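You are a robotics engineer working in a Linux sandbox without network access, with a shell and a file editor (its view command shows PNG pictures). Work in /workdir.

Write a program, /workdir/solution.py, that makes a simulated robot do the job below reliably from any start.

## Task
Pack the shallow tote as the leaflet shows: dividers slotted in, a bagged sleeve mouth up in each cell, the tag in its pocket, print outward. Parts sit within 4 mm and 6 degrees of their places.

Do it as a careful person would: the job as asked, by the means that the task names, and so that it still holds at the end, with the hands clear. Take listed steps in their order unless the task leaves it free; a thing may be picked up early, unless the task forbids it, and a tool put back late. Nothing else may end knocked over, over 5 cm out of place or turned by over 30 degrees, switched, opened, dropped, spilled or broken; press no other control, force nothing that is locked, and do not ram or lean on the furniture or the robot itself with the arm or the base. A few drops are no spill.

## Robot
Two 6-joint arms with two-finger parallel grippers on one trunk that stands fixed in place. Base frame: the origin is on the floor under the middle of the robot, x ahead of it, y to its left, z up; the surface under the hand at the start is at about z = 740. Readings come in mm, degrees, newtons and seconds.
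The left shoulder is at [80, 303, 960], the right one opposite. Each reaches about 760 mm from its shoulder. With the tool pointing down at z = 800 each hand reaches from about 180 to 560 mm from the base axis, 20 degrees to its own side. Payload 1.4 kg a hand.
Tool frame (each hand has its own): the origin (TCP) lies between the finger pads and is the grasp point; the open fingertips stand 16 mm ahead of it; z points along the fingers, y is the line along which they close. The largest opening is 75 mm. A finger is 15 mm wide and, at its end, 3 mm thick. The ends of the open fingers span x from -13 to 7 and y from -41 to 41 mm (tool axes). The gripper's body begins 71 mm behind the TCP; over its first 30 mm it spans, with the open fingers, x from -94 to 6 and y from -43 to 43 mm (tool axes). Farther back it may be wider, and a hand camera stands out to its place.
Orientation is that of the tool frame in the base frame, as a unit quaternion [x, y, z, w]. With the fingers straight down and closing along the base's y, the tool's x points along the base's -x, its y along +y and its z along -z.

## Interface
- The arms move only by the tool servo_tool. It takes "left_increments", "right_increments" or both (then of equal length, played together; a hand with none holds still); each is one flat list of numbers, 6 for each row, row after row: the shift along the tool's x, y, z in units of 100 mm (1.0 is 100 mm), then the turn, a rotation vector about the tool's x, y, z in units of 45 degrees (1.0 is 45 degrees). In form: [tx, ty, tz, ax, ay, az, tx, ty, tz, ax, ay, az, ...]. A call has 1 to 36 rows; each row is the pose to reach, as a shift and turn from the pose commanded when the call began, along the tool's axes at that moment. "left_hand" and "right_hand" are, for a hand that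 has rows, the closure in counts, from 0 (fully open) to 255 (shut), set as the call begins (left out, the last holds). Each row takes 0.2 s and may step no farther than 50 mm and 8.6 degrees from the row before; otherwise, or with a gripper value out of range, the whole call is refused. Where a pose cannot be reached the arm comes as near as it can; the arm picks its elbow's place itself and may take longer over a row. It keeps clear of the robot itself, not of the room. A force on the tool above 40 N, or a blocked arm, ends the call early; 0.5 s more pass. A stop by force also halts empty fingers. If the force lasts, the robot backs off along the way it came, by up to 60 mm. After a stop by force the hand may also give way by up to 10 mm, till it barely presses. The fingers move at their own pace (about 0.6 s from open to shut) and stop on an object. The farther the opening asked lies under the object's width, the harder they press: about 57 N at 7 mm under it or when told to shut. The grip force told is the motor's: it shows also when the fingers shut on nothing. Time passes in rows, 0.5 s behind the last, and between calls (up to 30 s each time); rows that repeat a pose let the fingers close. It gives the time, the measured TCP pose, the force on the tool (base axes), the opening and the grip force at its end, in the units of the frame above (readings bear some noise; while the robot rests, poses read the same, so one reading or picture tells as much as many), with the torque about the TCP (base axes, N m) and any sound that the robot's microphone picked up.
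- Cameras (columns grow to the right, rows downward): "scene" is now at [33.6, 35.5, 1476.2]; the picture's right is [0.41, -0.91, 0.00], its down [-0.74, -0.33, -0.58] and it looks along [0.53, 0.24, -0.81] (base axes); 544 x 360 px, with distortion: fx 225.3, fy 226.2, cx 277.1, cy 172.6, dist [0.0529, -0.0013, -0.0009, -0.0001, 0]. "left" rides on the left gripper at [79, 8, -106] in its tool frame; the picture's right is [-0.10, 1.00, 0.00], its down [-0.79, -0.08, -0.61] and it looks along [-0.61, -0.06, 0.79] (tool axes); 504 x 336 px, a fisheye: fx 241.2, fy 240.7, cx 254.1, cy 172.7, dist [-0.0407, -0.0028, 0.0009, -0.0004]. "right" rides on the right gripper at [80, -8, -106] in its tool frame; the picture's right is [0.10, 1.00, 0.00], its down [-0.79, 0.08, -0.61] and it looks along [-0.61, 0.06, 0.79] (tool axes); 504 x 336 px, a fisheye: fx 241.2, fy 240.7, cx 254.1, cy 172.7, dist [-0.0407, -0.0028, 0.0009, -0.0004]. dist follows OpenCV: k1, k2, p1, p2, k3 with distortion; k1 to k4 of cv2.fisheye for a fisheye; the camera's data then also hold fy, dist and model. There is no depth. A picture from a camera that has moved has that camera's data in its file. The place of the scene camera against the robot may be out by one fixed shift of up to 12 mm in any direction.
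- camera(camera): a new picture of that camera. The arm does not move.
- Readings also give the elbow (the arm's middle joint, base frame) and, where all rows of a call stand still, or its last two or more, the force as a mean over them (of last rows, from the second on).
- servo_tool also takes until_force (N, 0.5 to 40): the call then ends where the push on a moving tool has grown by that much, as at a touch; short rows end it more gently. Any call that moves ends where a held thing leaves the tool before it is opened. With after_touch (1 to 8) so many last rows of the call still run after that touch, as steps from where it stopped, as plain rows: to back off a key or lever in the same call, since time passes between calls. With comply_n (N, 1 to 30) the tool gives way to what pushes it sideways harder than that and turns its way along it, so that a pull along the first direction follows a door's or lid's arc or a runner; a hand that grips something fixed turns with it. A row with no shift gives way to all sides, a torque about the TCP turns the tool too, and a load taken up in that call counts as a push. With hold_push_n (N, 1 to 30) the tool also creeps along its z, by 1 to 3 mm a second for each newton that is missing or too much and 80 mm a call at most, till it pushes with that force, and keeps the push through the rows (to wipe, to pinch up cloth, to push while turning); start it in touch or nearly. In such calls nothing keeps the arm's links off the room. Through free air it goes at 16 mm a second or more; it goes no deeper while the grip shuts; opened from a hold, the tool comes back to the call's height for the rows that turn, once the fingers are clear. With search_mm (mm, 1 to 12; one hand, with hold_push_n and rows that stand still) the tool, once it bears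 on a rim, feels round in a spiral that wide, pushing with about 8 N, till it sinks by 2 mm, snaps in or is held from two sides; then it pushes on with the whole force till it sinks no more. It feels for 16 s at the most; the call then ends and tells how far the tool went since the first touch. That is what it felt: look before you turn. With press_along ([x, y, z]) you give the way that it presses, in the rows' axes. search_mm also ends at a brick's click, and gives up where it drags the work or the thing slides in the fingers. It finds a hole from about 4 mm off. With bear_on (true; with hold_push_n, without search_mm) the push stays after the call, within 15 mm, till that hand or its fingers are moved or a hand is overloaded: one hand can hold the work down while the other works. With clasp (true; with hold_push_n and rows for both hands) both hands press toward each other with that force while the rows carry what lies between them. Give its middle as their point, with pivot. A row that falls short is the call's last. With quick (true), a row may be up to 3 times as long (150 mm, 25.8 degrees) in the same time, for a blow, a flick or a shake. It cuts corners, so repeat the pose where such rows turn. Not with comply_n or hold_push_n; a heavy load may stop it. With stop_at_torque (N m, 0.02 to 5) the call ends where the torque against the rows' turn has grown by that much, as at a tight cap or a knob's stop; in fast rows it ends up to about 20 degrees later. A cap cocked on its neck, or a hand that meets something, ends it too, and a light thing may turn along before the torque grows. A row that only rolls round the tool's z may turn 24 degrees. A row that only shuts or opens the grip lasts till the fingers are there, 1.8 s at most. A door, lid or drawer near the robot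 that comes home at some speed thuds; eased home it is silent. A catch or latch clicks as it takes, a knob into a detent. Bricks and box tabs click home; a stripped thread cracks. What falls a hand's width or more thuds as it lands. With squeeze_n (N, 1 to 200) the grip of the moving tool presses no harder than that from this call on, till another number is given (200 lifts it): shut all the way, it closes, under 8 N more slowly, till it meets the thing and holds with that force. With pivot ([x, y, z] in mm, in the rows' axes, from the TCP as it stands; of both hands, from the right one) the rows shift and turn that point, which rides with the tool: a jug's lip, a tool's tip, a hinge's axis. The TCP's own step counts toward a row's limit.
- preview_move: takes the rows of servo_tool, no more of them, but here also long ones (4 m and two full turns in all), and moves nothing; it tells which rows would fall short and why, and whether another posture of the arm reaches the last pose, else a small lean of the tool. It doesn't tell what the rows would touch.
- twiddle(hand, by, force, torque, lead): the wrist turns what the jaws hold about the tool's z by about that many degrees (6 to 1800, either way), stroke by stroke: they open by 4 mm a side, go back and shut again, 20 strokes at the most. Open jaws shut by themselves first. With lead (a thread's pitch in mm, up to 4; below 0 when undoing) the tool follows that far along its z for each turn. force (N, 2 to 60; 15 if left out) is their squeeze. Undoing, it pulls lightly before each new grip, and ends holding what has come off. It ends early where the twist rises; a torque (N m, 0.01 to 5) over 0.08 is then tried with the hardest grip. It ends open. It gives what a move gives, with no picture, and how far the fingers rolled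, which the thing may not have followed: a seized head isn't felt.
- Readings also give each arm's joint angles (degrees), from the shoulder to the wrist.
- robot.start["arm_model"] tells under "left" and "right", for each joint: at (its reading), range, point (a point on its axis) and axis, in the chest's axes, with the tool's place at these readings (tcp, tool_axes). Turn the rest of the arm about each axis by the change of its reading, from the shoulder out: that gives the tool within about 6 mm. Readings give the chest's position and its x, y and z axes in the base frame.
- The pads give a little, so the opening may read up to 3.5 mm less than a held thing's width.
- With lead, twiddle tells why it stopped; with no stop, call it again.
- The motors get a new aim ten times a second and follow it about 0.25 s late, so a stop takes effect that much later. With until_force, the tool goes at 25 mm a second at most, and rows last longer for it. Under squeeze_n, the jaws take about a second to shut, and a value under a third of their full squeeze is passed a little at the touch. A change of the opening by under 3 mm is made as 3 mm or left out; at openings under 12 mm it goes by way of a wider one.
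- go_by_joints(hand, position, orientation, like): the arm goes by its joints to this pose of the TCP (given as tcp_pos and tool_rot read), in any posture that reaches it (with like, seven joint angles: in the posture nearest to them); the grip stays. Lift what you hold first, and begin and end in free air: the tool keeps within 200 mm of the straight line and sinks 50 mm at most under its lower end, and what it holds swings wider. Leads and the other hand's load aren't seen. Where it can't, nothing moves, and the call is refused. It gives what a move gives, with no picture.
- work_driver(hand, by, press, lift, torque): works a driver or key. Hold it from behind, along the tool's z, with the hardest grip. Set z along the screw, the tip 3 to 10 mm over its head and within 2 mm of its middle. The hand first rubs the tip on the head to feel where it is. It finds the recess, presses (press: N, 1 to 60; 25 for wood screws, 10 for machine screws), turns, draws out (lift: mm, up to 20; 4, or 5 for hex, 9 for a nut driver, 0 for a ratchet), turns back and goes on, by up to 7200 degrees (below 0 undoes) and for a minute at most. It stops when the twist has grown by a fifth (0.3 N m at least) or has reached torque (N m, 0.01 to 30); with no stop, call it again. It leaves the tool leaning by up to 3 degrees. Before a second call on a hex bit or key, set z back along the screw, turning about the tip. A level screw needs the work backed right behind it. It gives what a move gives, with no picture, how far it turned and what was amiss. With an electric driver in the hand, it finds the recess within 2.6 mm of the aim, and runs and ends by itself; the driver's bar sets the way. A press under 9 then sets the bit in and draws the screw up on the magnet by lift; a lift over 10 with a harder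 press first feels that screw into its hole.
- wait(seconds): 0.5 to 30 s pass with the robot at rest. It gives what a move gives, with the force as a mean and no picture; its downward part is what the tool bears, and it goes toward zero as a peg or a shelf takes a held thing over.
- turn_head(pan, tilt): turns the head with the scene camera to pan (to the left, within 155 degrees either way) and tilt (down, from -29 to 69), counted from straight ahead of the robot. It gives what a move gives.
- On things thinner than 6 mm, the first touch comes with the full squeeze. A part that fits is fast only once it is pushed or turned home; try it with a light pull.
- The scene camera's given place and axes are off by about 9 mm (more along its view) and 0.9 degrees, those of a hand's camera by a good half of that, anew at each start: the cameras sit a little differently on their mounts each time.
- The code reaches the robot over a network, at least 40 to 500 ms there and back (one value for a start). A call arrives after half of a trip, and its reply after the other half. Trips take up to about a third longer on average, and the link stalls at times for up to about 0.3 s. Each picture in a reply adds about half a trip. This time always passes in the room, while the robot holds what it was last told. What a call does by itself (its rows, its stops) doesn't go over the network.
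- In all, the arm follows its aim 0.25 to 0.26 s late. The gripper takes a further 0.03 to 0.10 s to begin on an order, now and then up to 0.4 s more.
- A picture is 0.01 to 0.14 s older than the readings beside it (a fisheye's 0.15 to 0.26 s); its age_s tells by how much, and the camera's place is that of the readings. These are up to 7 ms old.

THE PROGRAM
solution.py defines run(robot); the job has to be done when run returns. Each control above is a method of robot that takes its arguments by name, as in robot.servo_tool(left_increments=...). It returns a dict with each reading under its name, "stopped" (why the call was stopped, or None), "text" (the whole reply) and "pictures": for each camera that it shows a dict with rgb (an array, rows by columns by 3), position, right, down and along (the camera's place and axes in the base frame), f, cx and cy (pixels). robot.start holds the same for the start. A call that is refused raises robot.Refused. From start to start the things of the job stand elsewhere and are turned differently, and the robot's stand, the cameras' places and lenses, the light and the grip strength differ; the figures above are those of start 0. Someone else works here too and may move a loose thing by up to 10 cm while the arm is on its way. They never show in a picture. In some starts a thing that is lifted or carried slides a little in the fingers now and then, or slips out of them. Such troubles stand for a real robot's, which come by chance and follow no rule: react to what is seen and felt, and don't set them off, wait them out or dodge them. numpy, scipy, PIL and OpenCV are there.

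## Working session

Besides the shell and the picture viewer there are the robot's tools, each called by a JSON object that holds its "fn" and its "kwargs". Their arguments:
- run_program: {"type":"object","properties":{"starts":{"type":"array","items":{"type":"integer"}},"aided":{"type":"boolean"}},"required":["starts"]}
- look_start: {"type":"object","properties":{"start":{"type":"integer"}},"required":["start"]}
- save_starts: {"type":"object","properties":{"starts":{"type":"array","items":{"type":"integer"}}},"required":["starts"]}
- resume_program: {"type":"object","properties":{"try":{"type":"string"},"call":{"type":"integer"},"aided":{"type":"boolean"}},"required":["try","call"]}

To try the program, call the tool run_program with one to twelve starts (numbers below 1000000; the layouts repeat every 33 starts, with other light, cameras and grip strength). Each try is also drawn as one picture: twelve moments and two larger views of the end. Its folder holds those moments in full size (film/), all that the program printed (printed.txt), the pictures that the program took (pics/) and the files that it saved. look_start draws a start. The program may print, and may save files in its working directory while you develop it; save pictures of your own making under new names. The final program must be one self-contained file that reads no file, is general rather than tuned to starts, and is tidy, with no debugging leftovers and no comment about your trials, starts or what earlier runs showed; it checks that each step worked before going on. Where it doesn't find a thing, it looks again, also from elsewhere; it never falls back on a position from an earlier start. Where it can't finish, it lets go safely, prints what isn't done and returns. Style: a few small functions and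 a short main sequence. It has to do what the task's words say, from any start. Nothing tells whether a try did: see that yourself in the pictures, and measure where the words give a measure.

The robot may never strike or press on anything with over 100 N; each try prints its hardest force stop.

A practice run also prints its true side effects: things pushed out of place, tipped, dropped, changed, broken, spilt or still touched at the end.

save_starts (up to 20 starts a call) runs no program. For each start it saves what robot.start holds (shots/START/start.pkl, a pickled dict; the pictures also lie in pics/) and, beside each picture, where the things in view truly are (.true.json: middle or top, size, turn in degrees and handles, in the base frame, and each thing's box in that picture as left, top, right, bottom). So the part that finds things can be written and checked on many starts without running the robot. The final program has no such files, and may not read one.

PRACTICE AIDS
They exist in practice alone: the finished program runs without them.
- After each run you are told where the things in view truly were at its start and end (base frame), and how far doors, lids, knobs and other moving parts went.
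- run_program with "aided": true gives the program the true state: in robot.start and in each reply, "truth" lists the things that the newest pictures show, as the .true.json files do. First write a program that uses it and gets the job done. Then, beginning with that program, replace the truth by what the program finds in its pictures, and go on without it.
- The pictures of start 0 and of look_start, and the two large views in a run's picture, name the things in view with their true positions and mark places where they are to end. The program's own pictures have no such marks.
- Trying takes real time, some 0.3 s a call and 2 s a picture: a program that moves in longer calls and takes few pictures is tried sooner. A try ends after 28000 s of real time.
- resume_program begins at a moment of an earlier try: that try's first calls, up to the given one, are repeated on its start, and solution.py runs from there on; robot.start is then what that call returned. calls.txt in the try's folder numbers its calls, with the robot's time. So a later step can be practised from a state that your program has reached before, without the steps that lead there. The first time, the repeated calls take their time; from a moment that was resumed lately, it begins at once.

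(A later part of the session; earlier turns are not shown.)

```bash
cd /workdir; wc -l src/*.py; cat src/a_geo.py src/b_models.py
```

```text
  152 src/a_geo.py
  187 src/b_models.py
  251 src/c_vision.py
  140 src/d_arm.py
  101 src/e_find.py
  197 src/f_bench.py
  160 src/g_survey.py
  193 src/h_plan.py
  304 src/i_job.py
 1685 total
import copy
from collections import namedtuple
from contextlib import suppress
from functools import partial

import cv2
import numpy as np
from scipy.sparse import coo_matrix
from scipy.sparse.csgraph import dijkstra
from scipy.spatial import cKDTree
from scipy.spatial.transform import Rotation

# Lengths are in mm and angles in degrees. Poses are 4 x 4 matrices, or arrays of them.
TABLE = 740.
HANDS = ('right', 'left')
OTHER = {'right': 'left', 'left': 'right'}
SIDE = {'right': -1., 'left': 1.}
X, Y, Z = 0, 1, 2


# ---------------------------------------------------------------- geometry

def shift(x=0., y=0., z=0.):
    offset = np.stack(np.broadcast_arrays(x, y, z), -1)
    pose = np.tile(np.eye(4), offset.shape[:-1] + (1, 1))
    pose[..., :3, 3] = offset
    return pose


def turn(axis, angle):
    angle = np.radians(angle)
    i, j = (axis + 1) % 3, (axis + 2) % 3
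    pose = np.tile(np.eye(4), np.shape(angle) + (1, 1))
    pose[..., i, i] = pose[..., j, j] = np.cos(angle)
    pose[..., j, i], pose[..., i, j] = np.sin(angle), -np.sin(angle)
    return pose


def on_table(place):
    """Pose of a thing that stands at (x, y, yaw)."""
    place = np.asarray(place, float)
    return shift(place[..., 0], place[..., 1], TABLE) @ turn(Z, place[..., 2])


def downward(yaw=0., lean=0.):
    """A tool that points down and leans toward the heading yaw, its camera trailing."""
    return turn(Z, yaw) @ turn(Y, 180. - np.asarray(lean, float))


def twist(vector):
    """Pose from a shift and a rotation vector."""
    vector = np.asarray(vector, float)
    pose = shift(vector[..., X], vector[..., Y], vector[..., Z])
    pose[..., :3, :3] = Rotation.from_rotvec(np.radians(vector[..., 3:])).as_matrix()
    return pose


def untwist(pose):
    rotation = Rotation.from_matrix(pose[..., :3, :3]).as_rotvec(degrees=True)
    return np.concatenate([pose[..., :3, 3], rotation], -1)


def apply(pose, points):
    return np.asarray(points, float) @ np.swapaxes(pose[..., :3, :3], -1, -2) + (
        pose[..., None, :3, 3] if pose.ndim > 2 else pose[:3, 3])


def angle_of(x, y):
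    return np.degrees(np.arctan2(y, x))


def wrap(angle):
    return (angle + 180.) % 360. - 180.


def grid(*axes):
    return np.stack(np.meshgrid(*axes, indexing='ij'), -1).reshape(-1, len(axes)).astype(float)


def slope(function, at, step=.01):
    """Value and Jacobian of a function that maps rows to rows."""
    values = function(at + step * np.eye(len(at) + 1, len(at), -1))
    return values[0], (values[1:] - values[0]).T / step


def unit(vectors):
    return vectors / (norm(vectors, axis=-1, keepdims=True) + 1e-9)


inv, norm = np.linalg.inv, np.linalg.norm


# ---------------------------------------------------------------- arm kinematics

UPPER_ARM, FOREARM, FOREARM_BEND, WRIST = 264., 252.2, 13.76, 74.
WRIST_TO_TCP, HAND_CAMERA = np.array([44., 0., 166.3]), np.array([79., 0., -106.])
JOINT_LOW = np.array([-110., -88., 2., -88., -88., -118.])
JOINT_HIGH = np.array([110., 118., 175., 88., 88., 118.])
DECK_LOW, DECK_HIGH = np.array([-90., -440., 800.]), np.array([160., 440., 870.])
GRIPPER_CORNERS = np.array([[-94., 69., -63.], [-94., -69., -63.], [7., 64., -60.], [7., -64., -60.], [86., 0., -116.]])
CORNER_RADII = np.array([0., 0., 0., 0., 20.])


def arm_base(hand):
    return np.array([60., 300. * SIDE[hand], 960.])


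def arm_frames(hand, joints):
    """Poses of the shoulder, the elbow, the two wrist joints and the tool."""
    swing, raised, bent, pitch, side, roll = np.moveaxis(joints, -1, 0)
    shoulder = shift(*arm_base(hand)) @ turn(Z, swing) @ shift(20.) @ turn(Y, raised)
    elbow = shoulder @ shift(z=UPPER_ARM) @ turn(Y, bent - FOREARM_BEND)
    wrist = elbow @ shift(z=FOREARM) @ turn(Y, pitch + FOREARM_BEND)
    flange = wrist @ shift(z=WRIST) @ turn(X, -side) @ turn(Z, -roll)
    return shoulder, elbow, wrist, flange, flange @ shift(*WRIST_TO_TCP)


def forward(hand, joints):
    return arm_frames(hand, joints)[-1]


def inverse(hand, tool):
    """Joint angles for a tool pose, and the room left to the nearest limit (in about mm)."""
    flange = tool[..., :3, 3] - tool[..., :3, :3] @ WRIST_TO_TCP - arm_base(hand)
    swing = angle_of(flange[..., X], flange[..., Y])
    axes = turn(Z, -swing) @ tool
    pitch = angle_of(-axes[..., Z, Z], -axes[..., X, Z])
    side = np.degrees(np.arcsin(np.clip(axes[..., Y, Z], -1, 1)))
    roll = angle_of(axes[..., Y, Y], -axes[..., Y, X])
    out = norm(flange[..., :2], axis=-1) - 20. + WRIST * np.sin(np.radians(pitch))
    up = flange[..., Z] + WRIST * np.cos(np.radians(pitch))
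    span = np.hypot(out, up)
    bend = np.arccos(np.clip((span ** 2 - UPPER_ARM ** 2 - FOREARM ** 2) / (2 * UPPER_ARM * FOREARM), -1, 1))
    raised = angle_of(up, out) - angle_of(UPPER_ARM + FOREARM * np.cos(bend), FOREARM * np.sin(bend))
    bent = np.degrees(bend) + FOREARM_BEND
    joints = np.stack([swing, raised, bent, 180. + pitch - raised - bent, side, roll], -1)
    limits = 2.5 * np.minimum(joints - JOINT_LOW, JOINT_HIGH - joints).min(-1)
    return joints, np.minimum(np.minimum(UPPER_ARM + FOREARM - span, out - 150.), limits)


def room(hand, tool):
    """The room to the arm's limits, and between its gripper and the deck that the arms stand on."""
    deck = (abs(apply(tool, GRIPPER_CORNERS)) - DECK_HIGH).max(-1) - CORNER_RADII
    return np.minimum(inverse(hand, tool)[1], deck.min(-1))


def gravity_torques(hand, joints):
    """Relative load of the arm's weight on each joint."""
    def height(angles):
        _, elbow, wrist, _, tool = arm_frames(hand, angles)
        return 1.5 * elbow[..., Z, 3] + 1.2 * wrist[..., Z, 3] + (tool @ shift(-44., 0., -110.))[..., Z, 3]
    return -slope(height, joints)[1] * np.degrees(.001)


# ---------------------------------------------------------------- the things of the job
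# The tote's frame is on the table under its middle, with the pocket toward -y.
# A flat part's frame is in the middle of its top edge, x along it, and a tag's print faces -y.
# A sleeve's frame is in the middle of its mouth.

TOTE_HALF, TOTE_INSIDE, TOTE_WALL = np.array([150., 100.]), np.array([138., 88.]), np.array([147.5, 97.])
RIM, FLOOR, FOOT = 60., 4., 5.
STAND_HALF, STAND_TOP = np.array([152.5, 95.]), 8.
SLEEVE_RADIUS, SLEEVE_HEIGHT = 24., 30.


def blueness(rgb):
    return rgb[..., 2] - rgb[..., 0]


def is_blue(rgb):
    return 100. * (blueness(rgb) > .5 * (rgb[..., 2] + 10.))


def solid_blue(rgb):
    """The blue parts of a picture, with the lettering on them filled in."""
    return cv2.morphologyEx(is_blue(rgb), cv2.MORPH_CLOSE, np.ones((11, 11), np.uint8))


def yellowness(rgb):
    return np.minimum(rgb[..., 0], rgb[..., 1]) - rgb[..., 2]


def greenness(rgb):
    return 2. * (rgb[..., 1] - np.maximum(rgb[..., 0], rgb[..., 2]))


def whiteness(rgb):
    return rgb[..., 0] - .4 * rgb[..., 2]


def brightness(rgb):
    return (rgb[..., 0] + rgb[..., 1]) / 2.


def sheen(rgb):
    return 2.2 * brightness(rgb)


def not_black(rgb):
    return np.minimum(rgb.max(-1), 130.)


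# edges(eye) gives rows of point, direction, and the side on which the feature is higher.
Model = namedtuple('Model', 'edges feature rough_feature least_share', defaults=[.5])


def segment(start, end, high_side, spacing=5.):
    start, end = np.array(start, float), np.array(end, float)
    count = max(5, int(norm(end - start) / spacing))
    points = start + (end - start) * (np.arange(count)[:, None] + .5) / count
    return np.hstack([points, np.tile(np.r_[unit(end - start), high_side], (count, 1))])


def rectangle(half, z, spacing=5.):
    """The four sides of a level rectangle, in the order +x, -x, +y, -y."""
    x, y = half
    return ([segment([s * x, -y, z], [s * x, y, z], [-s, 0, 0], spacing) for s in (1, -1)]
            + [segment([-x, s * y, z], [x, s * y, z], [0, -s, 0], spacing) for s in (1, -1)])


def placed(pose, edges):
    return np.hstack([apply(pose, edges[:, :3]), edges[:, 3:6] @ pose[:3, :3].T, edges[:, 6:] @ pose[:3, :3].T])


def inverted(edges):
    return edges * np.repeat([1., 1., -1.], 3)


def box_outline(eye, middle, half, spacing=3.):
    edges = []
    for along in (X, Y, Z):
        i, j = (along + 1) % 3, (along + 2) % 3
        for si, sj in grid((-1, 1), (-1, 1)):
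            if (si * (eye[i] - middle[i]) > half[i]) != (sj * (eye[j] - middle[j]) > half[j]):
                corner = np.zeros(3)
                corner[[i, j]] = si * half[i], sj * half[j]
                reach = np.eye(3)[along] * half[along]
                edges.append(segment(middle + corner - reach, middle + corner + reach, -unit(corner), spacing))
    return np.vstack(edges)


def tote_edges(eye):
    """The tote's outline: the rim of the far walls and the foot of the near ones."""
    sides = zip(rectangle(TOTE_HALF, RIM), rectangle(TOTE_HALF - .5, FOOT))
    edges = np.vstack([foot if (rim[0, :3] - eye) @ rim[0, 6:] > 2. else rim for rim, foot in sides])
    at_pocket = (abs(edges[:, X]) < 52.) & (abs(edges[:, Y]) > 95.) & (edges[:, Y] * eye[Y] > -4000.)
    return edges[~at_pocket]


TOTE_MODEL = Model(tote_edges, blueness, solid_blue)
INNER_RIM_MODEL = Model(lambda eye: inverted(np.vstack(rectangle(TOTE_INSIDE, RIM, 7.))), blueness, blueness)


def bright_faces(eye, size):
    """The edges of a flat part's top, and of the end that faces the eye."""
    x, y, height = size * [.5, .5, 1.]
    end = np.sign(eye[X])
    edges = [segment([-x, s * y, 0.], [x, s * y, 0.], [0, -s, 0]) for s in (1, -1)]
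    edges.append(segment([-end * x, -y, 0.], [-end * x, y, 0.], [end, 0, 0])[1:4])
    if abs(eye[X]) > x + .2 * abs(eye[Y]) + 10.:
        edges += [segment([end * x, s * y, -2.], [end * x, s * y, 4. - height], [0, -s, 0], 4.) for s in (1, -1)]
    return np.vstack(edges)


def stand_model(flats):
    """The dark plate, and the bright edges of the flat parts in it."""
    def edges(eye):
        plate = box_outline(eye, np.array([0., 0., STAND_TOP / 2]), np.r_[STAND_HALF, STAND_TOP / 2], 5.)
        return np.vstack([inverted(plate)] + [placed(flat.clip, bright_faces(apply(inv(flat.clip), eye), flat.size)) for flat in flats])
    return Model(edges, brightness, brightness)


def flat_model(size, feature):
    half = np.array(size) / 2
    return Model(lambda eye: box_outline(eye, half * [0, 0, -1], half), feature, feature)


def sleeve_edges(eye):
    """Both edges of the bright ring at a sleeve's mouth, and the near half of its foot."""
    out, along = np.moveaxis(turn(Z, np.arange(0., 360., 5.))[:, :3, :2], -1, 0)
    mouth = np.hstack([out * (SLEEVE_RADIUS - .3), along, -out])
    bore = np.hstack([out * (SLEEVE_RADIUS - 2.3), along, out])
    foot = placed(shift(z=-SLEEVE_HEIGHT), mouth)
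    return np.vstack([mouth, bore, foot[out @ eye > SLEEVE_RADIUS + 10.]])


SLEEVE_MODEL = Model(sleeve_edges, sheen, sheen, .33)
TAG_TOP_MODEL = Model(lambda eye: np.vstack(rectangle([37., 1.5], 0., 2.)), whiteness, whiteness, .6)


def finger_model(opening):
    front = np.array([[6.9, 2.43, 14.], [6.9, 5.3, -2.], [6.9, 7.49, -14.], [6.9, 14.18, -30.], [6.9, 24.54, -55.]])
    back = np.array([[-4.73, 0., 13.], [-12.22, 0., 5.], [-19.92, 0., -5.], [-29.33, 0., -20.], [-42.48, 0., -40.]])
    one = np.vstack([segment(line[i], line[i + 1], [0, side, 0]) for line, side in ((front, 1), (back, -1)) for i in range(4)]
                    + [segment([5.15, .9, 16.], [5.15, 2.1, 16.], [0, 0, 1])])
    one[:, Y] += opening / 2
    return Model(lambda eye: np.vstack([one, one * np.tile([1, -1, 1], 3)]), not_black, not_black, .3)


def box_points(low, high):
    return grid(*np.linspace(low, high, 5).T)


def gripper_hulls(opening):
    """Point sets in the tool's frame whose hulls cover the gripper in a picture."""
    tip = np.array([[7, 0, 16], [7, 3, 16], [-5, 3, 14], [-5, 0, 14], [7, 0, -14], [7, 8, -14], [-26, 0, -14], [-26, 8, -14]])
    root = np.vstack([tip[4:], [[7, 0, -70], [7, 30, -60], [-65, 0, -70], [-65, 30, -70]]])
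    fingers = [(part + [0, opening / 2, 0]) * [1, s, 1] for part in (tip, root) for s in (1, -1)]
    return fingers + [box_points([-94, -45, -110], [7, 45, -70])]


def grasps(offsets, height, leans, flips=(0., 180.)):
    """Tool poses in a part's frame."""
    flip, offset, lean = grid(flips, offsets, leans).T
    return turn(Z, flip) @ shift(-offset, 0., height) @ downward(0., lean)


# turns: how a part may be turned in its seat; clip: where it stands in the stand.
Part = namedtuple('Part', 'name size models grasps turns clip')
LEANS = (0., 9., 17., 25.)
LONG = Part('long divider', np.array([274., 4., 40.]), [flat_model([274., 4., 40.], yellowness)],
            grasps([35.], -4., LEANS), (0., 180.), shift(2.5, 72., 48.))
CROSSES = [Part('cross divider', np.array([174., 4., 40.]), [flat_model([174., 4., 40.], whiteness)],
                grasps([32., 50.], -4., LEANS), (0., 180.), shift(52.5, y, 48.)) for y in (24., -24., -72.)]
TAG = Part('tag', np.array([74., 3., 70.]), [TAG_TOP_MODEL, flat_model([74., 3., 15.], greenness)],
           grasps([0.], 1., LEANS), (0.,), shift(-112.5, -35., 78.) @ turn(Z, -90.))
SLEEVE = Part('sleeve', np.array([2 * SLEEVE_RADIUS, 2 * SLEEVE_RADIUS, SLEEVE_HEIGHT]), [SLEEVE_MODEL],
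              grasps([0.], 2., (-17., *LEANS), [0.]), grid([0., 180.], [-30., -15., 0., 15., 30.]).sum(1), None)
TABLE_GRASPS = np.vstack([SLEEVE.grasps, grasps([6.], 2., (35., 44., 51.), [0.])])

Step = namedtuple('Step', 'part seat')
STEPS = ([Step(LONG, shift(z=FLOOR + 40.))]
         + [Step(cross, shift(x, 0., FLOOR + 40.) @ turn(Z, 90.)) for cross, x in zip(CROSSES, (0., -69., 69.))]
         + [Step(SLEEVE, shift(x, y, FLOOR + SLEEVE_HEIGHT)) for y in (44.5, -44.5) for x in (-104., -34.5, 34.5, 104.)]
         + [Step(TAG, shift(0., -102.2, 80.))])


def upright_sleeve(spot):
    return shift(*spot[:2], TABLE + SLEEVE_HEIGHT)
```

```bash
cd /workdir; cat src/c_vision.py src/d_arm.py
```

```text
# ---------------------------------------------------------------- pictures

def sample(image, pixels):
    flat = np.asarray(pixels, np.float32).reshape(len(pixels), -1, 2)
    values = cv2.remap(image, flat[..., 0], flat[..., 1], cv2.INTER_LINEAR)
    return values.reshape(pixels.shape[:-1] + image.shape[2:])


def blur(image, sigma):
    return cv2.GaussianBlur(np.asarray(image, np.float32), (0, 0), sigma)


class Shot:
    """A picture, with the camera's pose as the robot reads it."""

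    def __init__(self, camera, picture):
        self.camera, self.picture = camera, picture
        self.rgb = picture['rgb'].astype(np.float32)
        self.told = shift(*picture['position'])
        self.told[:3, :3] = Rotation.from_matrix(np.array([picture[k] for k in ('right', 'down', 'along')]).T).as_matrix()
        rows, columns = np.indices(self.rgb.shape[:2])
        self.clear = np.zeros(rows.shape, np.float32)
        self.clear[2:-2, 2:-2] = 1.
        if picture['model'] == 'fisheye':
            self.clear *= np.hypot(columns - picture['cx'], rows - picture['cy']) < columns.max() / 2 - 5

    def project(self, points):
        """Pixels of points in the camera's frame."""
        lens, k = self.picture, self.picture['dist']
        radius = np.maximum(norm(points[..., :2], axis=-1), 1e-9)
        if lens['model'] == 'fisheye':
            angle = np.arctan2(radius, points[..., Z])
            scale = angle * np.polyval([k[3], k[2], k[1], k[0], 1.], np.minimum(angle, 1.3) ** 2) / radius
            x, y = points[..., X] * scale, points[..., Y] * scale
        else:
            depth = np.maximum(points[..., Z], radius / 3)
            a, b = points[..., X] / depth, points[..., Y] / depth
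            square = a * a + b * b
            scale = np.polyval([k[4], k[1], k[0], 1.], square)
            x = a * scale + 2 * k[2] * a * b + k[3] * (square + 2 * a * a)
            y = b * scale + 2 * k[3] * a * b + k[2] * (square + 2 * b * b)
        return np.stack([lens['cx'] + lens['f'] * x, lens['cy'] + lens['fy'] * y], -1)

    def without(self, hulls):
        """The clear part of the picture, less the hulls of point sets in the camera's frame."""
        covered = np.zeros(self.clear.shape, np.uint8)
        for points in hulls:
            points = points[points[:, Z] > 5.]
            if len(points) > 2:
                cv2.fillConvexPoly(covered, cv2.convexHull(self.project(points).round().astype(np.int32)), 1)
        return self.clear * (1 - cv2.dilate(covered, np.ones((5, 5), np.uint8)))


# ---------------------------------------------------------------- fitting a model's edges to a picture

Fit = namedtuple('Fit', 'offset spread surprise found share even_share')
EDGE_CONTRAST = 7.


def edge_pixels(shot, pose, edges):
    """Pixels of edge points, and the normals there that point to the high side."""
    pixels, ahead, high = (shot.project(apply(pose, edges[:, :3] + step)) for step in (0., edges[:, 3:6], edges[:, 6:]))
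    normals = unit(ahead - pixels)[:, ::-1] * [-1, 1]
    return pixels, normals * np.sign(((high - pixels) * normals).sum(1, keepdims=True))


def edge_peaks(image, clear, pixels, normals, reach):
    """Strength and exact place of the rising edges that cross each normal, in steps of half a pixel."""
    steps = np.arange(-2 * reach - 3, 2 * reach + 4) / 2
    places = pixels[:, None] + normals[:, None] * steps[:, None]
    along = normals[:, None, ::-1] * [-1, 1]
    before, middle, after = (sample(image, places + k * along) for k in (-1, 0, 1))
    level = (before + middle + after) / 3
    rise = level[:, 4:] - level[:, :-4]
    low, peak, high = rise[:, :-2], rise[:, 1:-1], rise[:, 2:]
    good = (peak >= low) & (peak > high) & (peak > 1.5 * abs(after - before)[:, 3:-3]) & (peak > EDGE_CONTRAST)
    good &= sample(clear, places)[:, 3:-3] > .99
    return peak * good, steps[3:-3] + .25 * (low - high) / np.minimum(low - 2 * peak + high, -1e-6)


def best_trial(strength, jacobian, spread, gate):
    """Breeds random offsets, and tells how far the one that lays the most model points on edges moves them."""
    count = strength.shape[1]
    hits = cv2.dilate(np.minimum(strength / (4 * EDGE_CONTRAST), 1.), np.ones((1, 1 + 2 * int(.75 * gate)), np.uint8))
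    random, root = np.random.default_rng(0), np.linalg.cholesky(spread)
    axes = np.linalg.svd(jacobian @ root, full_matrices=False)[2] @ root.T
    trials = random.normal(size=(1500, 6)) * np.linspace(0., 1.5, 1500)[:, None] @ axes
    for _ in range(4):
        columns = np.clip(np.round(2 * trials @ jacobian.T).astype(int) + count // 2, 0, count - 1)
        merit = hits[np.arange(len(hits)), columns].sum(1) - .3 * (trials @ inv(spread) * trials).sum(1)
        best = trials[np.argsort(-merit)[:30]]
        steps = random.normal(size=(25, 30, 6)) * (random.random((25, 30, 6)) < .25) @ axes
        trials = np.vstack([best, *(best + steps)])
    return jacobian @ best[0]


def fit_edges(shot, model, pose, prior):
    """Refines a pose in the camera's frame, given the covariance of its error.

    The gate for a match narrows from pass to pass, while the search stays wide wherever nothing has matched yet.
    The even share is the lesser of the shares found of the edges along the model's x and of those across it.
    """
    fine, rough = blur(model.feature(shot.rgb), .6), blur(model.rough_feature(shot.rgb), 1.)
    offset, search, gate = np.zeros(6), prior, None
    for _ in range(10):
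        edges = model.edges(inv(pose @ twist(offset))[:3, 3])
        pixels, normals = edge_pixels(shot, pose @ twist(offset), edges)
        seen = sample(shot.clear, pixels) > .99 if len(edges) else np.zeros(0, bool)
        if seen.sum() < 10:
            return Fit(offset, prior, 0., 0, 0., 0.)
        points, pixels, normals = edges[seen, :3], pixels[seen], normals[seen]

        def across(offsets):
            return ((shot.project(apply(pose @ twist(offsets), points)) - pixels) * normals).sum(-1)

        jacobian = slope(across, offset)[1]
        doubt = np.sqrt((jacobian @ search * jacobian).sum(1))
        final = gate == 1.5
        gate = np.clip(.6 * gate if gate else np.percentile(doubt, 90), 1.5, 16.)
        reach = 2 if final else int(np.clip(max(3 * gate, 3.5 * np.percentile(doubt, 97)), 5, 48))
        strength, place = edge_peaks(rough if gate > 2.7 else fine, shot.clear, pixels, normals, reach)
        guess = np.zeros(len(points)) if final else best_trial(strength, jacobian, search, gate)
        merit = np.sqrt(strength) * np.maximum(1 - ((place - guess[:, None]) / gate) ** 2, 0.)
        found, target = merit.max(1) > 0, place[np.arange(len(points)), merit.argmax(1)]
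        miss = guess - target
        for _ in range(4):
            weight = found / (1 + (2 * miss / gate) ** 2) ** 2 / gate ** 2
            moved, jacobian = slope(across, offset)
            information = jacobian.T * weight @ jacobian * min(2., 200. / len(points))
            spread = inv(information + inv(prior))
            offset = offset - spread @ (jacobian.T * weight @ (moved - target) * min(2., 200. / len(points)) + inv(prior) @ offset)
            miss = across(offset) - target
        if final:
            break
        search = inv(jacobian.T * weight @ jacobian * 8. / len(points) + inv(prior))
    found &= abs(miss) < .8
    lengthwise = abs(edges[seen, 3]) > .7
    shares = [found[group].mean() for group in (lengthwise, ~lengthwise) if group.sum() >= 15]
    return Fit(offset, spread, np.sqrt(offset @ inv(prior) @ offset), found.sum(), found.mean(), min(shares + [found.mean()]))


# ---------------------------------------------------------------- what is believed of the arms and the things

LEAST_DOUBT = np.diag(np.repeat([.1, .02], 3) ** 2)
ARM_ERRORS = dict(offset=[1., 1.5, 1.5, 2., 2., 2.], sag=[.01, 1.5, 2., 3., 3., .01],
                  play=[.15, .15, .15, .2, .2, .2], mount=[3.5, 3.5, 7.5, .35, .35, .35])


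class Belief:
    """A Kalman filter over the errors of the arms and cameras and the places of the things."""

    def __init__(self, start):
        sigmas = {(hand, error): sigma for hand in HANDS for error, sigma in ARM_ERRORS.items()}
        sigmas.update(scene=[6., 6., 9., .8, .8, .8], tote=[1.] * 3, stand=[1.] * 3, part=[1.] * 6)
        ends = np.cumsum([len(sigma) for sigma in sigmas.values()])
        self.index = {key: slice(end - len(sigma), end) for (key, sigma), end in zip(sigmas.items(), ends)}
        self.mean, self.cov = np.zeros(ends[-1]), np.diag(np.concatenate(list(sigmas.values())) ** 2)
        self.mount = {hand: inv(tool_reading(start, hand)) @ Shot(hand, start['pictures'][hand]).told for hand in HANDS}
        self.joints = {hand: inverse(hand, tool_reading(start, hand))[0] for hand in HANDS}
        self.anchor, self.part = None, np.eye(4)

    def __getitem__(self, key):
        return self.mean[self.index[key]].copy()

    def loosen(self, key, sigma, keep=1.):
        """Adds doubt to some values, and keeps only a share of what was known of them."""
        where = self.index[key]
        self.mean[where] *= keep
        self.cov[where] *= keep
        self.cov[:, where] *= keep
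        self.cov[where, where] += np.diag(np.square(sigma))

    def reset(self, key, value, sigma):
        self.loosen(key, sigma, keep=0.)
        self.mean[self.index[key]] = value

    def track(self, anchor, pose, sigma):
        """Follows the part that lies at this pose in the frame of a hand or a thing."""
        self.anchor, self.part = anchor, pose
        self.reset('part', 0., sigma)

    def moved(self, hand, reading):
        joints = inverse(hand, reading)[0]
        keep = np.exp(-np.sqrt(norm(joints - self.joints[hand]) / 15.))
        self.loosen((hand, 'play'), np.sqrt(1 - keep ** 2) * np.array(ARM_ERRORS['play']), keep)
        self.joints[hand] = joints

    def joint_errors(self, hand, joints, state):
        offset, sag, play = (state[..., self.index[hand, error]] for error in ('offset', 'sag', 'play'))
        return offset + play + sag * gravity_torques(hand, joints)

    def pose(self, name, state=None):
        state = self.mean if state is None else state
        if name in HANDS:
            return forward(name, self.joints[name] + self.joint_errors(name, self.joints[name], state))
        if name == 'part':
            anchor = self.pose(self.anchor, state) if self.anchor else np.eye(4)
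            return anchor @ self.part @ twist(state[..., self.index[name]])
        return on_table(state[..., self.index[name]])

    def camera(self, shot, state=None):
        state = self.mean if state is None else state
        if shot.camera not in HANDS:
            return shot.told @ twist(state[..., self.index['scene']])
        return self.pose(shot.camera, state) @ self.mount[shot.camera] @ twist(state[..., self.index[shot.camera, 'mount']])

    def relative(self, shot, name):
        """A thing's pose in the camera's frame, and how it depends on the state."""
        def seen(state):
            return inv(self.camera(shot, state)) @ self.pose(name, state)
        pose = seen(self.mean)
        return pose, slope(lambda states: untwist(inv(pose) @ seen(states)), self.mean)[1]

    def fit(self, shot, name, model):
        pose, jacobian = self.relative(shot, name)
        return fit_edges(shot, model, pose, jacobian @ self.cov @ jacobian.T + LEAST_DOUBT)

    def observe(self, shot, name, model, evenness=.6, doubts=()):
        """Fits a model to the picture and takes a sound result in. Tells if it did.

        The further doubts are allowed for only where they lead to a clearly better fit.
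        """
        def worth(fit, most_surprise):
            return fit.found * (fit.share >= model.least_share and fit.even_share >= evenness * model.least_share
                                and fit.found >= 15 and fit.surprise < most_surprise)

        fit = self.fit(shot, name, model)
        found = worth(fit, 3.8)
        if doubts and (fit.share < .85 or not found):
            wider = copy.deepcopy(self)
            for key, sigma in doubts:
                wider.loosen(key, sigma)
            second = wider.fit(shot, name, model)
            if worth(second, 6. if second.share > .8 else 3.8) > 1.15 * found + 4.:
                self.cov, fit, found = wider.cov, second, second.found
        if not found:
            return False
        jacobian = self.relative(shot, name)[1]
        prior = jacobian @ self.cov @ jacobian.T + LEAST_DOUBT
        gain = self.cov @ jacobian.T @ inv(prior)
        self.mean = self.mean + gain @ fit.offset
        self.cov = self.cov - gain @ (prior - fit.spread) @ gain.T
        return True


def tool_reading(reply, hand):
    pose = shift(*reply[hand + '_tcp_pos'])
    pose[:3, :3] = Rotation.from_quat(reply[hand + '_tool_rot']).as_matrix()
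    return pose


# ---------------------------------------------------------------- moving an arm

FULL_OPENING = 75.
TRAVEL_HEIGHT = TABLE + 135.
FRICTION_LEAD = np.array([.2, .4, 0., 0., .25, .15])
FAST, SLOW = 35., 8.


def polar(hand, tool):
    """A tool pose as azimuth, radius, height, heading against the azimuth, bank and lean."""
    x, y, _ = tool[:3, 3] - arm_base(hand)
    heading, bank, pitch = Rotation.from_matrix((tool @ turn(Y, 180.))[:3, :3]).as_euler('ZXY', degrees=True)
    return np.array([angle_of(x, y), np.hypot(x, y), tool[Z, 3], wrap(heading - angle_of(x, y)), bank, -pitch])


def from_polar(hand, values):
    azimuth, radius, height, heading, bank, lean = np.moveaxis(np.asarray(values, float), -1, 0)
    return (shift(*arm_base(hand)[:2]) @ turn(Z, azimuth) @ shift(radius, 0., height)
            @ turn(Z, heading) @ turn(X, bank) @ downward(0., lean))


def within_reach(hand, values):
    """The pose, drawn toward the shoulder as far as it takes to reach it."""
    poses = from_polar(hand, values - np.arange(0., 90., 2.)[:, None] * np.eye(6)[1])
    return poses[np.minimum(room(hand, poses), 10.).argmax()]


def row_count(change, step):
    return int(np.ceil(max(norm(change[:3]) / step, norm(change[3:]) / min(step / 3, 7.), .01)))


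def straight(start, goal, step):
    change = untwist(inv(start) @ goal)
    return start @ twist(np.linspace(0., change, row_count(change, step) + 1)[1:])


def route(hand, start, goal, height=TRAVEL_HEIGHT):
    """Poses that lead up, round the shoulder at a safe height, and down to the goal."""
    ends = np.array([polar(hand, start), polar(hand, goal)])
    ends[:, 2] = np.maximum(ends[:, 2], height)
    change = ends[1] - ends[0]
    swing = abs(change[0]) * np.radians(ends[:, 1].max())
    count = row_count(np.r_[swing, change[1:3], change[0] + change[3], change[4:]], FAST)
    poses = [start]
    for pose in [within_reach(hand, values) for values in np.linspace(*ends, count + 1)] + [goal]:
        poses.extend(straight(poses[-1], pose, 1.2 * FAST))
    return np.array(poses[1:])


def rest_pose(hand):
    return from_polar(hand, [75. * SIDE[hand], 290., TABLE + 250., 0., 0., 10.])


class Trouble(Exception):
    """A step did not go as it should."""


class Arm:
    """Moves one arm to true poses, allowing for what is known of its errors."""

    def __init__(self, robot, belief, hand):
        self.robot, self.belief, self.hand = robot, belief, hand
        self.aim, self.gripping = tool_reading(robot.start, hand), False
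        self.read(robot.start)

    @property
    def tool(self):
        return self.belief.pose(self.hand)

    def read(self, reply):
        self.reading, self.opening = tool_reading(reply, self.hand), reply[self.hand + '_gripper_width']
        self.belief.moved(self.hand, self.reading)
        if self.gripping and self.opening < .7:
            self.gripping = False
            raise Trouble(f'what the {self.hand} hand held has slipped out')

    def as_read(self, pose):
        """The joint readings at which the tool truly has this pose."""
        joints = inverse(self.hand, pose)[0]
        return np.clip(joints - self.belief.joint_errors(self.hand, joints, self.belief.mean), JOINT_LOW + 1.5, JOINT_HIGH - 1.5)

    def servo(self, aims, **options):
        rows = untwist(inv(self.aim) @ aims) / np.repeat([100., 45.], 3)
        try:
            reply = self.robot.servo_tool(**{self.hand + '_increments': rows.ravel().tolist()}, **options)
        except self.robot.Refused as refusal:
            raise Trouble(f'a move was refused: {refusal}') from refusal
        stopped = reply['stopped'] or next((reply[key] for key in reply if 'out of reach' in key), None)
        self.aim = tool_reading(reply, self.hand) if stopped else aims[-1]
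        self.read(reply)
        if stopped:
            raise Trouble(f'the {self.hand} arm stopped: {stopped}')

    def follow(self, poses, learn=.5):
        """Goes through the poses. A share of what the arm falls short is made up in later moves: give 0 where it touches."""
        joints = np.array([self.belief.joints[self.hand]] + [self.as_read(pose) for pose in poses])
        leads = FRICTION_LEAD * np.clip(np.diff(joints, axis=0) / .15, -1., 1.)
        aims = [self.aim]
        for aim in forward(self.hand, joints[1:] + leads):
            aims.extend(straight(aims[-1], aim, 48.))
        aims = np.array(aims[1:] + 2 * aims[-1:])
        for first in range(0, len(aims), 36):
            self.servo(aims[first:first + 36])
        short = untwist(inv(forward(self.hand, joints[-1])) @ self.reading)
        self.aim = self.aim @ twist(short * min(learn, 4. / (norm(short) + 1e-9)))

    def move(self, goals, step=SLOW, learn=.5):
        """Goes in straight lines from goal to goal."""
        poses = [self.tool]
        for goal in goals:
            poses.extend(straight(poses[-1], goal, step))
        self.follow(poses[1:], learn)

    def reach(self, goal, tolerance):
        """Goes straight to a pose in free air, and makes sure that it got there."""
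        for _ in range(3):
            self.move([goal])
            miss = norm((self.tool - goal)[:3, 3])
            if miss < tolerance:
                return
        if miss > 2.5 * tolerance:
            raise Trouble(f'something is in the way of the {self.hand} hand')

    def rise(self, height):
        self.move([shift(z=height) @ self.tool], learn=0.)

    def set_opening(self, opening):
        self.gripping = False
        self.servo(np.array([self.aim]), **{self.hand + '_hand': int(round(255 * (1 - opening / FULL_OPENING)))})

    def grip(self, name, width):
        """Shuts the fingers on something of this width, and opens them again if that is not what they meet."""
        before = self.opening
        self.set_opening(0.)
        if not max(width - 4., .8) < self.opening < width + 3.:
            self.set_opening(before)
            raise Trouble(f'the {name} was not gripped')
        self.gripping = True
```

```bash
cd /workdir; cat src/e_find.py src/f_bench.py
```

```text
# ---------------------------------------------------------------- finding things afresh

MAP_X, MAP_Y, MAP_STEP = np.arange(130., 830., 2.), np.arange(-640., 800., 2.), 2.
MAP = grid(MAP_X, MAP_Y).reshape(len(MAP_X), len(MAP_Y), 2)


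def top_view(shot, camera, clear, height):
    """The picture and its clear part, redrawn on a level map at this height over the table."""
    points = np.concatenate([MAP, np.full(MAP.shape[:2] + (1,), TABLE + height)], -1)
    pixels = shot.project(apply(inv(camera), points))
    return sample(shot.rgb, pixels), sample(clear, pixels) > .99


def blob_places(mask, length, width):
    """(x, y, yaw) of the blobs in a map, the one most like a given rectangle first."""
    mask = cv2.morphologyEx(mask.astype(np.uint8), cv2.MORPH_CLOSE, np.ones((5, 5), np.uint8))
    blobs = []
    for contour in cv2.findContours(mask, cv2.RETR_EXTERNAL, cv2.CHAIN_APPROX_SIMPLE)[0]:
        corners = cv2.boxPoints(cv2.minAreaRect(contour))[:, ::-1] * MAP_STEP + MAP[0, 0]
        short, long = sorted(np.diff(corners[:3], axis=0), key=norm)
        misfit = abs(norm(long) - length) + abs(norm(short) - width)
        if misfit < length / 2:
            blobs.append((misfit, [*corners.mean(0), angle_of(*long)]))
    return [np.array(place) for _, place in sorted(blobs)]


def tote_guesses(shot, camera):
    rgb, clear = top_view(shot, camera, shot.clear, .75 * RIM)
    return blob_places(clear & (is_blue(rgb) > 0), 315., 215.)[:2]


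def relief(image):
    """How far a map stands out from its wider surroundings."""
    return blur(image, 1.) - cv2.medianBlur(np.clip(image + .5, 0, 255).astype(np.uint8), 45)


def stand_guesses(shot, camera):
    """Where the stand may be, going by the yellow divider in it."""
    rgb, clear = top_view(shot, camera, shot.clear, 42.)
    places = blob_places(clear & (yellowness(rgb) > 20.) & (relief(yellowness(rgb)) > 12.), LONG.size[X], 20.)[:3]
    return [np.r_[(on_table(place + [0, 0, flip]) @ inv(LONG.clip))[:2, 3], place[2] + flip] for place in places for flip in (0, 180)]


def table_edge(shot, camera, axis, side, inner, span, unseen):
    """Where the first long line crosses an axis, going to one side from an inner point."""
    tones = blur(np.log(top_view(shot, camera, shot.clear, 0.)[0] + 20.), 1.)
    steps = np.moveaxis(norm(np.gradient(tones, axis=axis), axis=-1), axis, 0)
    along, across = (MAP_X, MAP_Y) if axis == X else (MAP_Y, MAP_X)
    columns = np.flatnonzero((across > span[0]) & (across < span[1]))
    rows = np.arange(len(along))[:, None, None] + np.linspace(-.06, .06, 13)[:, None] * (columns - columns.mean())
    line = np.percentile(steps[np.clip(rows.round().astype(int), 0, len(along) - 1), columns], 30, axis=-1).max(1)
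    outward = side * (along - inner)
    strong = (line > max(.012, 4 * np.median(line))) & (outward > -5.)
    return along[(line * (abs(outward - outward[strong].min() - 8.) < 12.)).argmax()] if strong.any() else unseen


def leaflet_front(shot, camera, clear, tote):
    """The least x of the long edges behind the tote at which something pale begins, or 0."""
    rgb, clear = top_view(shot, camera, clear, 0.)
    tones = np.log(rgb + 20.)
    steps = (np.roll(tones, -4, 0) - np.roll(tones, 4, 0)).min(-1)
    edges = (steps > .15) & np.roll(clear, -4, 0) & np.roll(clear, 4, 0) & (MAP[..., X] > tote[X]) & (abs(MAP[..., Y] - tote[Y]) < 350.)
    boxes = cv2.connectedComponentsWithStats(edges.astype(np.uint8))[2][1:]
    return min([MAP_X[row] for _, row, width, _, _ in boxes if width * MAP_STEP > 120.], default=0.)


def sleeve_spots(shot, camera, clear, tote):
    """(x, y, strength) of the small pale spots on the table that the tote stands on, the strongest first."""
    rgb, clear = top_view(shot, camera, clear, SLEEVE_HEIGHT / 2)
    tones = np.log(rgb + 20.)
    table = np.median(tones[clear & (is_blue(rgb) == 0) & (abs(norm(MAP - tote[:2], axis=-1) - 200.) < 40.)], 0)
    grey = np.ptp(blur(tones, 2.) - table, axis=-1) < .2
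    pale = blur(np.clip(relief(100. * tones.mean(-1) - 300.), 0., 20.) * (clear & grey), 6.)
    (xx, xy), (_, yy) = (np.gradient(part) for part in np.gradient(pale))
    roundness = -36. * ((xx + yy) / 2 + np.hypot((xx - yy) / 2, xy))
    ring = turn(Z, np.arange(0., 360., 10.))[:, :2, 0] * 44. / MAP_STEP
    spots = []
    for cell in np.argwhere((pale == cv2.dilate(pale, np.ones((21, 21), np.uint8))) & (pale > 5.)):
        around = sample(tones, (cell + ring)[:, ::-1]) - table
        level = around.mean(1)
        plain = (np.ptp(around, axis=1) < .12) & (abs(level - np.median(level)) < .15) & (abs(level - .1) < .5)
        spots.append([*MAP[tuple(cell)], plain.mean() * np.sqrt(pale[tuple(cell)] * max(roundness[tuple(cell)], 0.))])
    spots = np.array(spots).reshape(-1, 3)
    return spots[np.argsort(-spots[:, 2])]


def pocket_evidence(shot, pose):
    """How much the bulges in the tote's outline speak for a pocket on its -y side rather than its +y side, in mm."""
    eye, blue, evidence = inv(pose)[:3, 3], solid_blue(shot.rgb), 0.
    along, out, level = np.arange(-105., 106., 5.), np.arange(-14., 22.), RIM / 2
    y, z = np.array([[TOTE_HALF[Y], TOTE_HALF[Y], 105., 106.], [RIM, FOOT, 50., FOOT]])
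    for side in (-1, 1):
        wall, pocket = (side * eye[Y] + (y - side * eye[Y]) * (eye[Z] - level) / (eye[Z] - z)).reshape(2, 2).max(1)
        pixels = shot.project(apply(pose, grid(along, side * (wall + out), [level]))).reshape(len(along), -1, 2)
        extent = np.where(sample(shot.clear, pixels).min(1) > .99, sample(blue, pixels).sum(1) / 100., np.nan)
        left, middle, right = (np.median(extent[abs(along - x) < 16.]) for x in (-90., 0., 90.))
        if pocket > wall + 5. and abs(left - right) < 8.:
            evidence -= side * np.nan_to_num(np.clip(middle - (left + right) / 2, 0., pocket - wall) - (pocket - wall) / 2)
    return evidence


# ---------------------------------------------------------------- room to move

Block = namedtuple('Block', 'pose half rounding')
ARM_RADII = np.array([65., 60., 60., 60., 70., 40., 50.])


def block(pose, low, high, rounding=0.):
    low, high = np.array(low, float), np.array(high, float)
    return Block(pose @ shift(*(low + high) / 2), (high - low) / 2, rounding)


def part_block(part, pose):
    x, y, height = part.size * [.5, .5, 1.]
    return block(pose, [-x, -y, -height], [x, y, 0.], y)


def tote_blocks(tote, steps):
    """The tote's walls and pocket, and the parts of these steps in their seats."""
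    corners = ([TOTE_INSIDE[X], -TOTE_WALL[Y], 0.], [-TOTE_WALL[X], TOTE_INSIDE[Y], 0.])
    walls = [block(tote @ turn(Z, flip), corner, [*TOTE_WALL, RIM]) for flip in (0., 180.) for corner in corners]
    return walls + [block(tote, [-45., -109., 0.], [45., -97., 51.])] + [part_block(part, tote @ seat) for part, seat in steps]


def gripper_balls(opening):
    """Centres and radii of balls that fill the fingers, the gripper's body and its camera."""
    z = np.array([14.5, 8., 1., -6., -14., -23., -33., -44., -55.])
    radius = np.interp(-z, [-14., 2., 14., 30., 55.], [1.2, 2.6, 3.7, 7., 12.])
    back = np.interp(-z, [-13., 5., 20., 70.], [-4.7, -19.9, -29.3, -65.])
    fingers = [np.c_[x, side * (opening / 2 + radius), z, radius] for x in np.linspace(7. - radius, back + radius, 4) for side in (1, -1)]
    body = grid([-72., -44., -16.], [-22., 22.], [-92.], [22.])
    return np.vstack(fingers + [body, [[35., 0., -118., 18.], [79., -10., -110., 20.], [79., 10., -110., 20.]]])


def clearance(tools, opening, blocks):
    """The gripper's distance from the nearest block, for each tool pose."""
    balls = gripper_balls(opening)
    nearest = np.full(tools.shape[:-2], np.inf)
    for pose, half, rounding in blocks:
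        beyond = abs(apply(inv(pose) @ tools, balls[:, :3])) - half + [rounding, rounding, 0.]
        level = norm(np.maximum(beyond[..., :2], 0.), axis=-1) + np.minimum(beyond[..., :2].max(-1), 0.) - rounding
        gap = np.hypot(np.maximum(level, 0.), np.maximum(beyond[..., Z], 0.)) + np.minimum(np.maximum(level, beyond[..., Z]), 0.)
        nearest = np.minimum(nearest, (gap - balls[:, 3]).min(-1))
    return nearest


def hidden(blocks, eye, points):
    """Which of the points a block hides from the eye."""
    poses, halves = inv(np.array([b.pose for b in blocks])), np.array([b.half for b in blocks])[:, None] - .6
    start, end = apply(poses, [eye]), apply(poses, points)
    crossings = np.array([(side * halves - start) / (end - start + 1e-9) for side in (-1, 1)])
    enter, leave = crossings.min(0).max(-1), crossings.max(0).min(-1)
    return ((enter < leave) & (enter < 1.) & (leave > 0.)).any(0)


def arm_balls(hand, tool):
    """Centres of the balls that cover an arm, from the elbow to the fingers."""
    _, elbow, wrist, flange, _ = arm_frames(hand, inverse(hand, tool)[0])
    links = np.stack([elbow, (elbow + wrist) / 2, wrist, flange], -3)[..., :3, 3]
    return np.concatenate([links, apply(tool, [[-40., 0., -95.], [70., 0., -115.], [-10., 0., -25.]])], -2)


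def arms_gap(hand, tools, other_tools):
    own, other = arm_balls(hand, tools), arm_balls(OTHER[hand], other_tools)
    return (norm(own[..., None, :] - other[..., None, :, :], axis=-1) - ARM_RADII[:, None] - ARM_RADII).min((-1, -2))


def arm_hulls(hand, tool, opening):
    """Point sets whose hulls cover an arm in another camera's picture."""
    cubes = [centre + box_points([-45.] * 3, [45.] * 3) for centre in arm_balls(hand, tool)[:4]]
    gripper = gripper_hulls(opening) + [box_points([-70., -35., -170.], [100., 35., -95.])]
    return [np.vstack(cubes[:3]), np.vstack(cubes[2:])] + [apply(tool, points) for points in gripper]


# ---------------------------------------------------------------- the robot at its table

SLIDE = np.array([1.5, .1, 1.5, .1, 1., .1])


class Bench:
    """The robot, what it knows of the table before it, and how far the job has come."""

    def __init__(self, robot):
        self.robot, self.belief = robot, Belief(robot.start)
        self.arms = {hand: Arm(robot, self.belief, hand) for hand in HANDS}
        self.todo, self.placed = list(STEPS), []
        self.in_stand = [LONG, *CROSSES, TAG]
        self.loose = []                         # poses of the sleeves on the table
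        self.missed, self.sighted = [], []      # spots that held no sleeve; poses of sleeves as seen from near by
        self.stray = None                       # pose in the tote of the next part, if it lies there out of its seat
        self.tracked = self.holder = None       # the part last seen, and the hand that holds it
        self.bounds = None                      # the low and the high corner of the free part of the table
        self.sleeves_hand = None                # the hand on whose side the sleeves lie, across the tote from the stand
        self.busy = False                       # a part has been taken and not yet seen in its new place

    @property
    def tote(self):
        return self.belief.pose('tote')

    @property
    def part(self):
        return self.belief.pose('part')

    @property
    def grasp(self):
        """The holding tool's pose in the frame of what it holds."""
        return inv(self.part) @ self.arms[self.holder].tool

    def stand_blocks(self, without=None):
        stand = self.belief.pose('stand')
        return [block(stand, [*-STAND_HALF, 0.], [*STAND_HALF, STAND_TOP])] + [
            part_block(part, stand @ part.clip) for part in self.in_stand if part is not without]

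    def blocks(self, without=None):
        sleeves = [part_block(SLEEVE, pose) for pose in self.loose if pose is not without]
        return tote_blocks(self.tote, self.placed) + self.stand_blocks(without) + sleeves

    def look(self, camera):
        """A new picture, with the robot's own arms masked."""
        shot, hulls = Shot(camera, self.robot.camera(camera=camera)['pictures'][camera]), []
        if camera in HANDS:
            self.belief.moved(camera, shot.told @ inv(self.belief.mount[camera]))
        for hand, arm in self.arms.items():
            own = [apply(arm.tool, points) for points in gripper_hulls(arm.opening)]
            hulls += own if hand == camera else arm_hulls(hand, arm.tool, arm.opening)
        shot.clear = shot.without([apply(inv(self.belief.camera(shot)), points) for points in hulls])
        return shot

    def track(self, part, anchor, pose, sigma):
        self.tracked = part
        self.belief.track(anchor, pose, sigma)

    def visible(self, name, model):
        """A thing's model, less the edges that something hides."""
        pose, blocks = self.belief.pose(name), self.blocks() + [block(np.eye(4), DECK_LOW, DECK_HIGH)]
        if self.holder and name != 'part':
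            blocks.append(part_block(self.tracked, self.part))

        def edges(eye):
            rows = model.edges(eye)
            return rows[~hidden(blocks, apply(pose, eye), apply(pose, rows[:, :3]))]

        return model._replace(edges=edges)

    def see(self, shot, name, lenient=True):
        """Finds a thing about where it was. A hand's camera may also allow for a shift of it, or for play in the arm."""
        def observe(model, **options):
            return self.belief.observe(shot, name, self.visible(name, model), **options)

        lenient = lenient and shot.camera in HANDS
        if name == 'part':
            doubts = [(name, 5. * SLIDE if self.holder else [10., 10., 1., 1., 1., 0.])] * lenient
            return any(observe(model, doubts=doubts) or observe(model, evenness=0.) for model in self.tracked.models)
        doubts = [(name, [8., 8., 3.]), ((shot.camera, 'play'), [.5] * 6), ((shot.camera, 'offset'), [.4] * 6)] * lenient
        seen = observe(TOTE_MODEL if name == 'tote' else stand_model(self.in_stand), doubts=doubts)
        if seen and name == 'tote' and shot.camera in HANDS:
            observe(INNER_RIM_MODEL, evenness=0.)
        return seen

    def find(self, name, shots):
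        """Sees the tote or the stand in one of these pictures at least."""
        self.belief.loosen(name, [.3, .3, .1])
        if not any([self.see(shot, name) for shot in shots]):
            raise Trouble(f'the {name} is not where it was')

    def travel(self, hand, goal):
        """Goes to a pose over the things on the table, sending the other arm away if it is in the way."""
        arm, other = self.arms[hand], self.arms[OTHER[hand]]
        if norm(untwist(inv(goal) @ arm.tool)) < 15. and goal[Z, 3] > TRAVEL_HEIGHT:
            return
        height = TRAVEL_HEIGHT + (30. if self.holder == hand and self.tracked is TAG else 0.)
        poses = route(hand, arm.tool, goal, height)
        gap = arms_gap(hand, poses, other.tool).min()
        if gap < 25. and self.holder != other.hand:
            retreat = route(other.hand, other.tool, rest_pose(other.hand))
            if arms_gap(other.hand, retreat, arm.tool).min() > gap:
                other.follow(retreat)
        arm.follow(poses)

    def close_on(self, hand, part, pose, grasp):
        """Grips the part that stands at this pose, and follows it from then on."""
        arm = self.arms[hand]
        arm.grip(part.name, part.size[Y])
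        off_centre = untwist(grasp @ inv(arm.tool) @ pose) * [1, 0, 1, 0, 1, 0]
        self.track(part, hand, inv(grasp) @ twist(off_centre), [2., .3, 2., .4, 1., .3])
        self.holder, self.stray, self.busy = hand, None, True

    def carry(self, poses, step=SLOW, learn=.5):
        """Takes the held part through these poses in the tote's frame."""
        self.arms[self.holder].move(self.tote @ np.array(poses) @ self.grasp, step, learn)

    def release(self, rise):
        arm, self.holder = self.arms[self.holder], None
        self.belief.track(None, self.part, [1.] * 6)
        arm.set_opening(loose_grip(self.tracked))
        arm.rise(rise)
```

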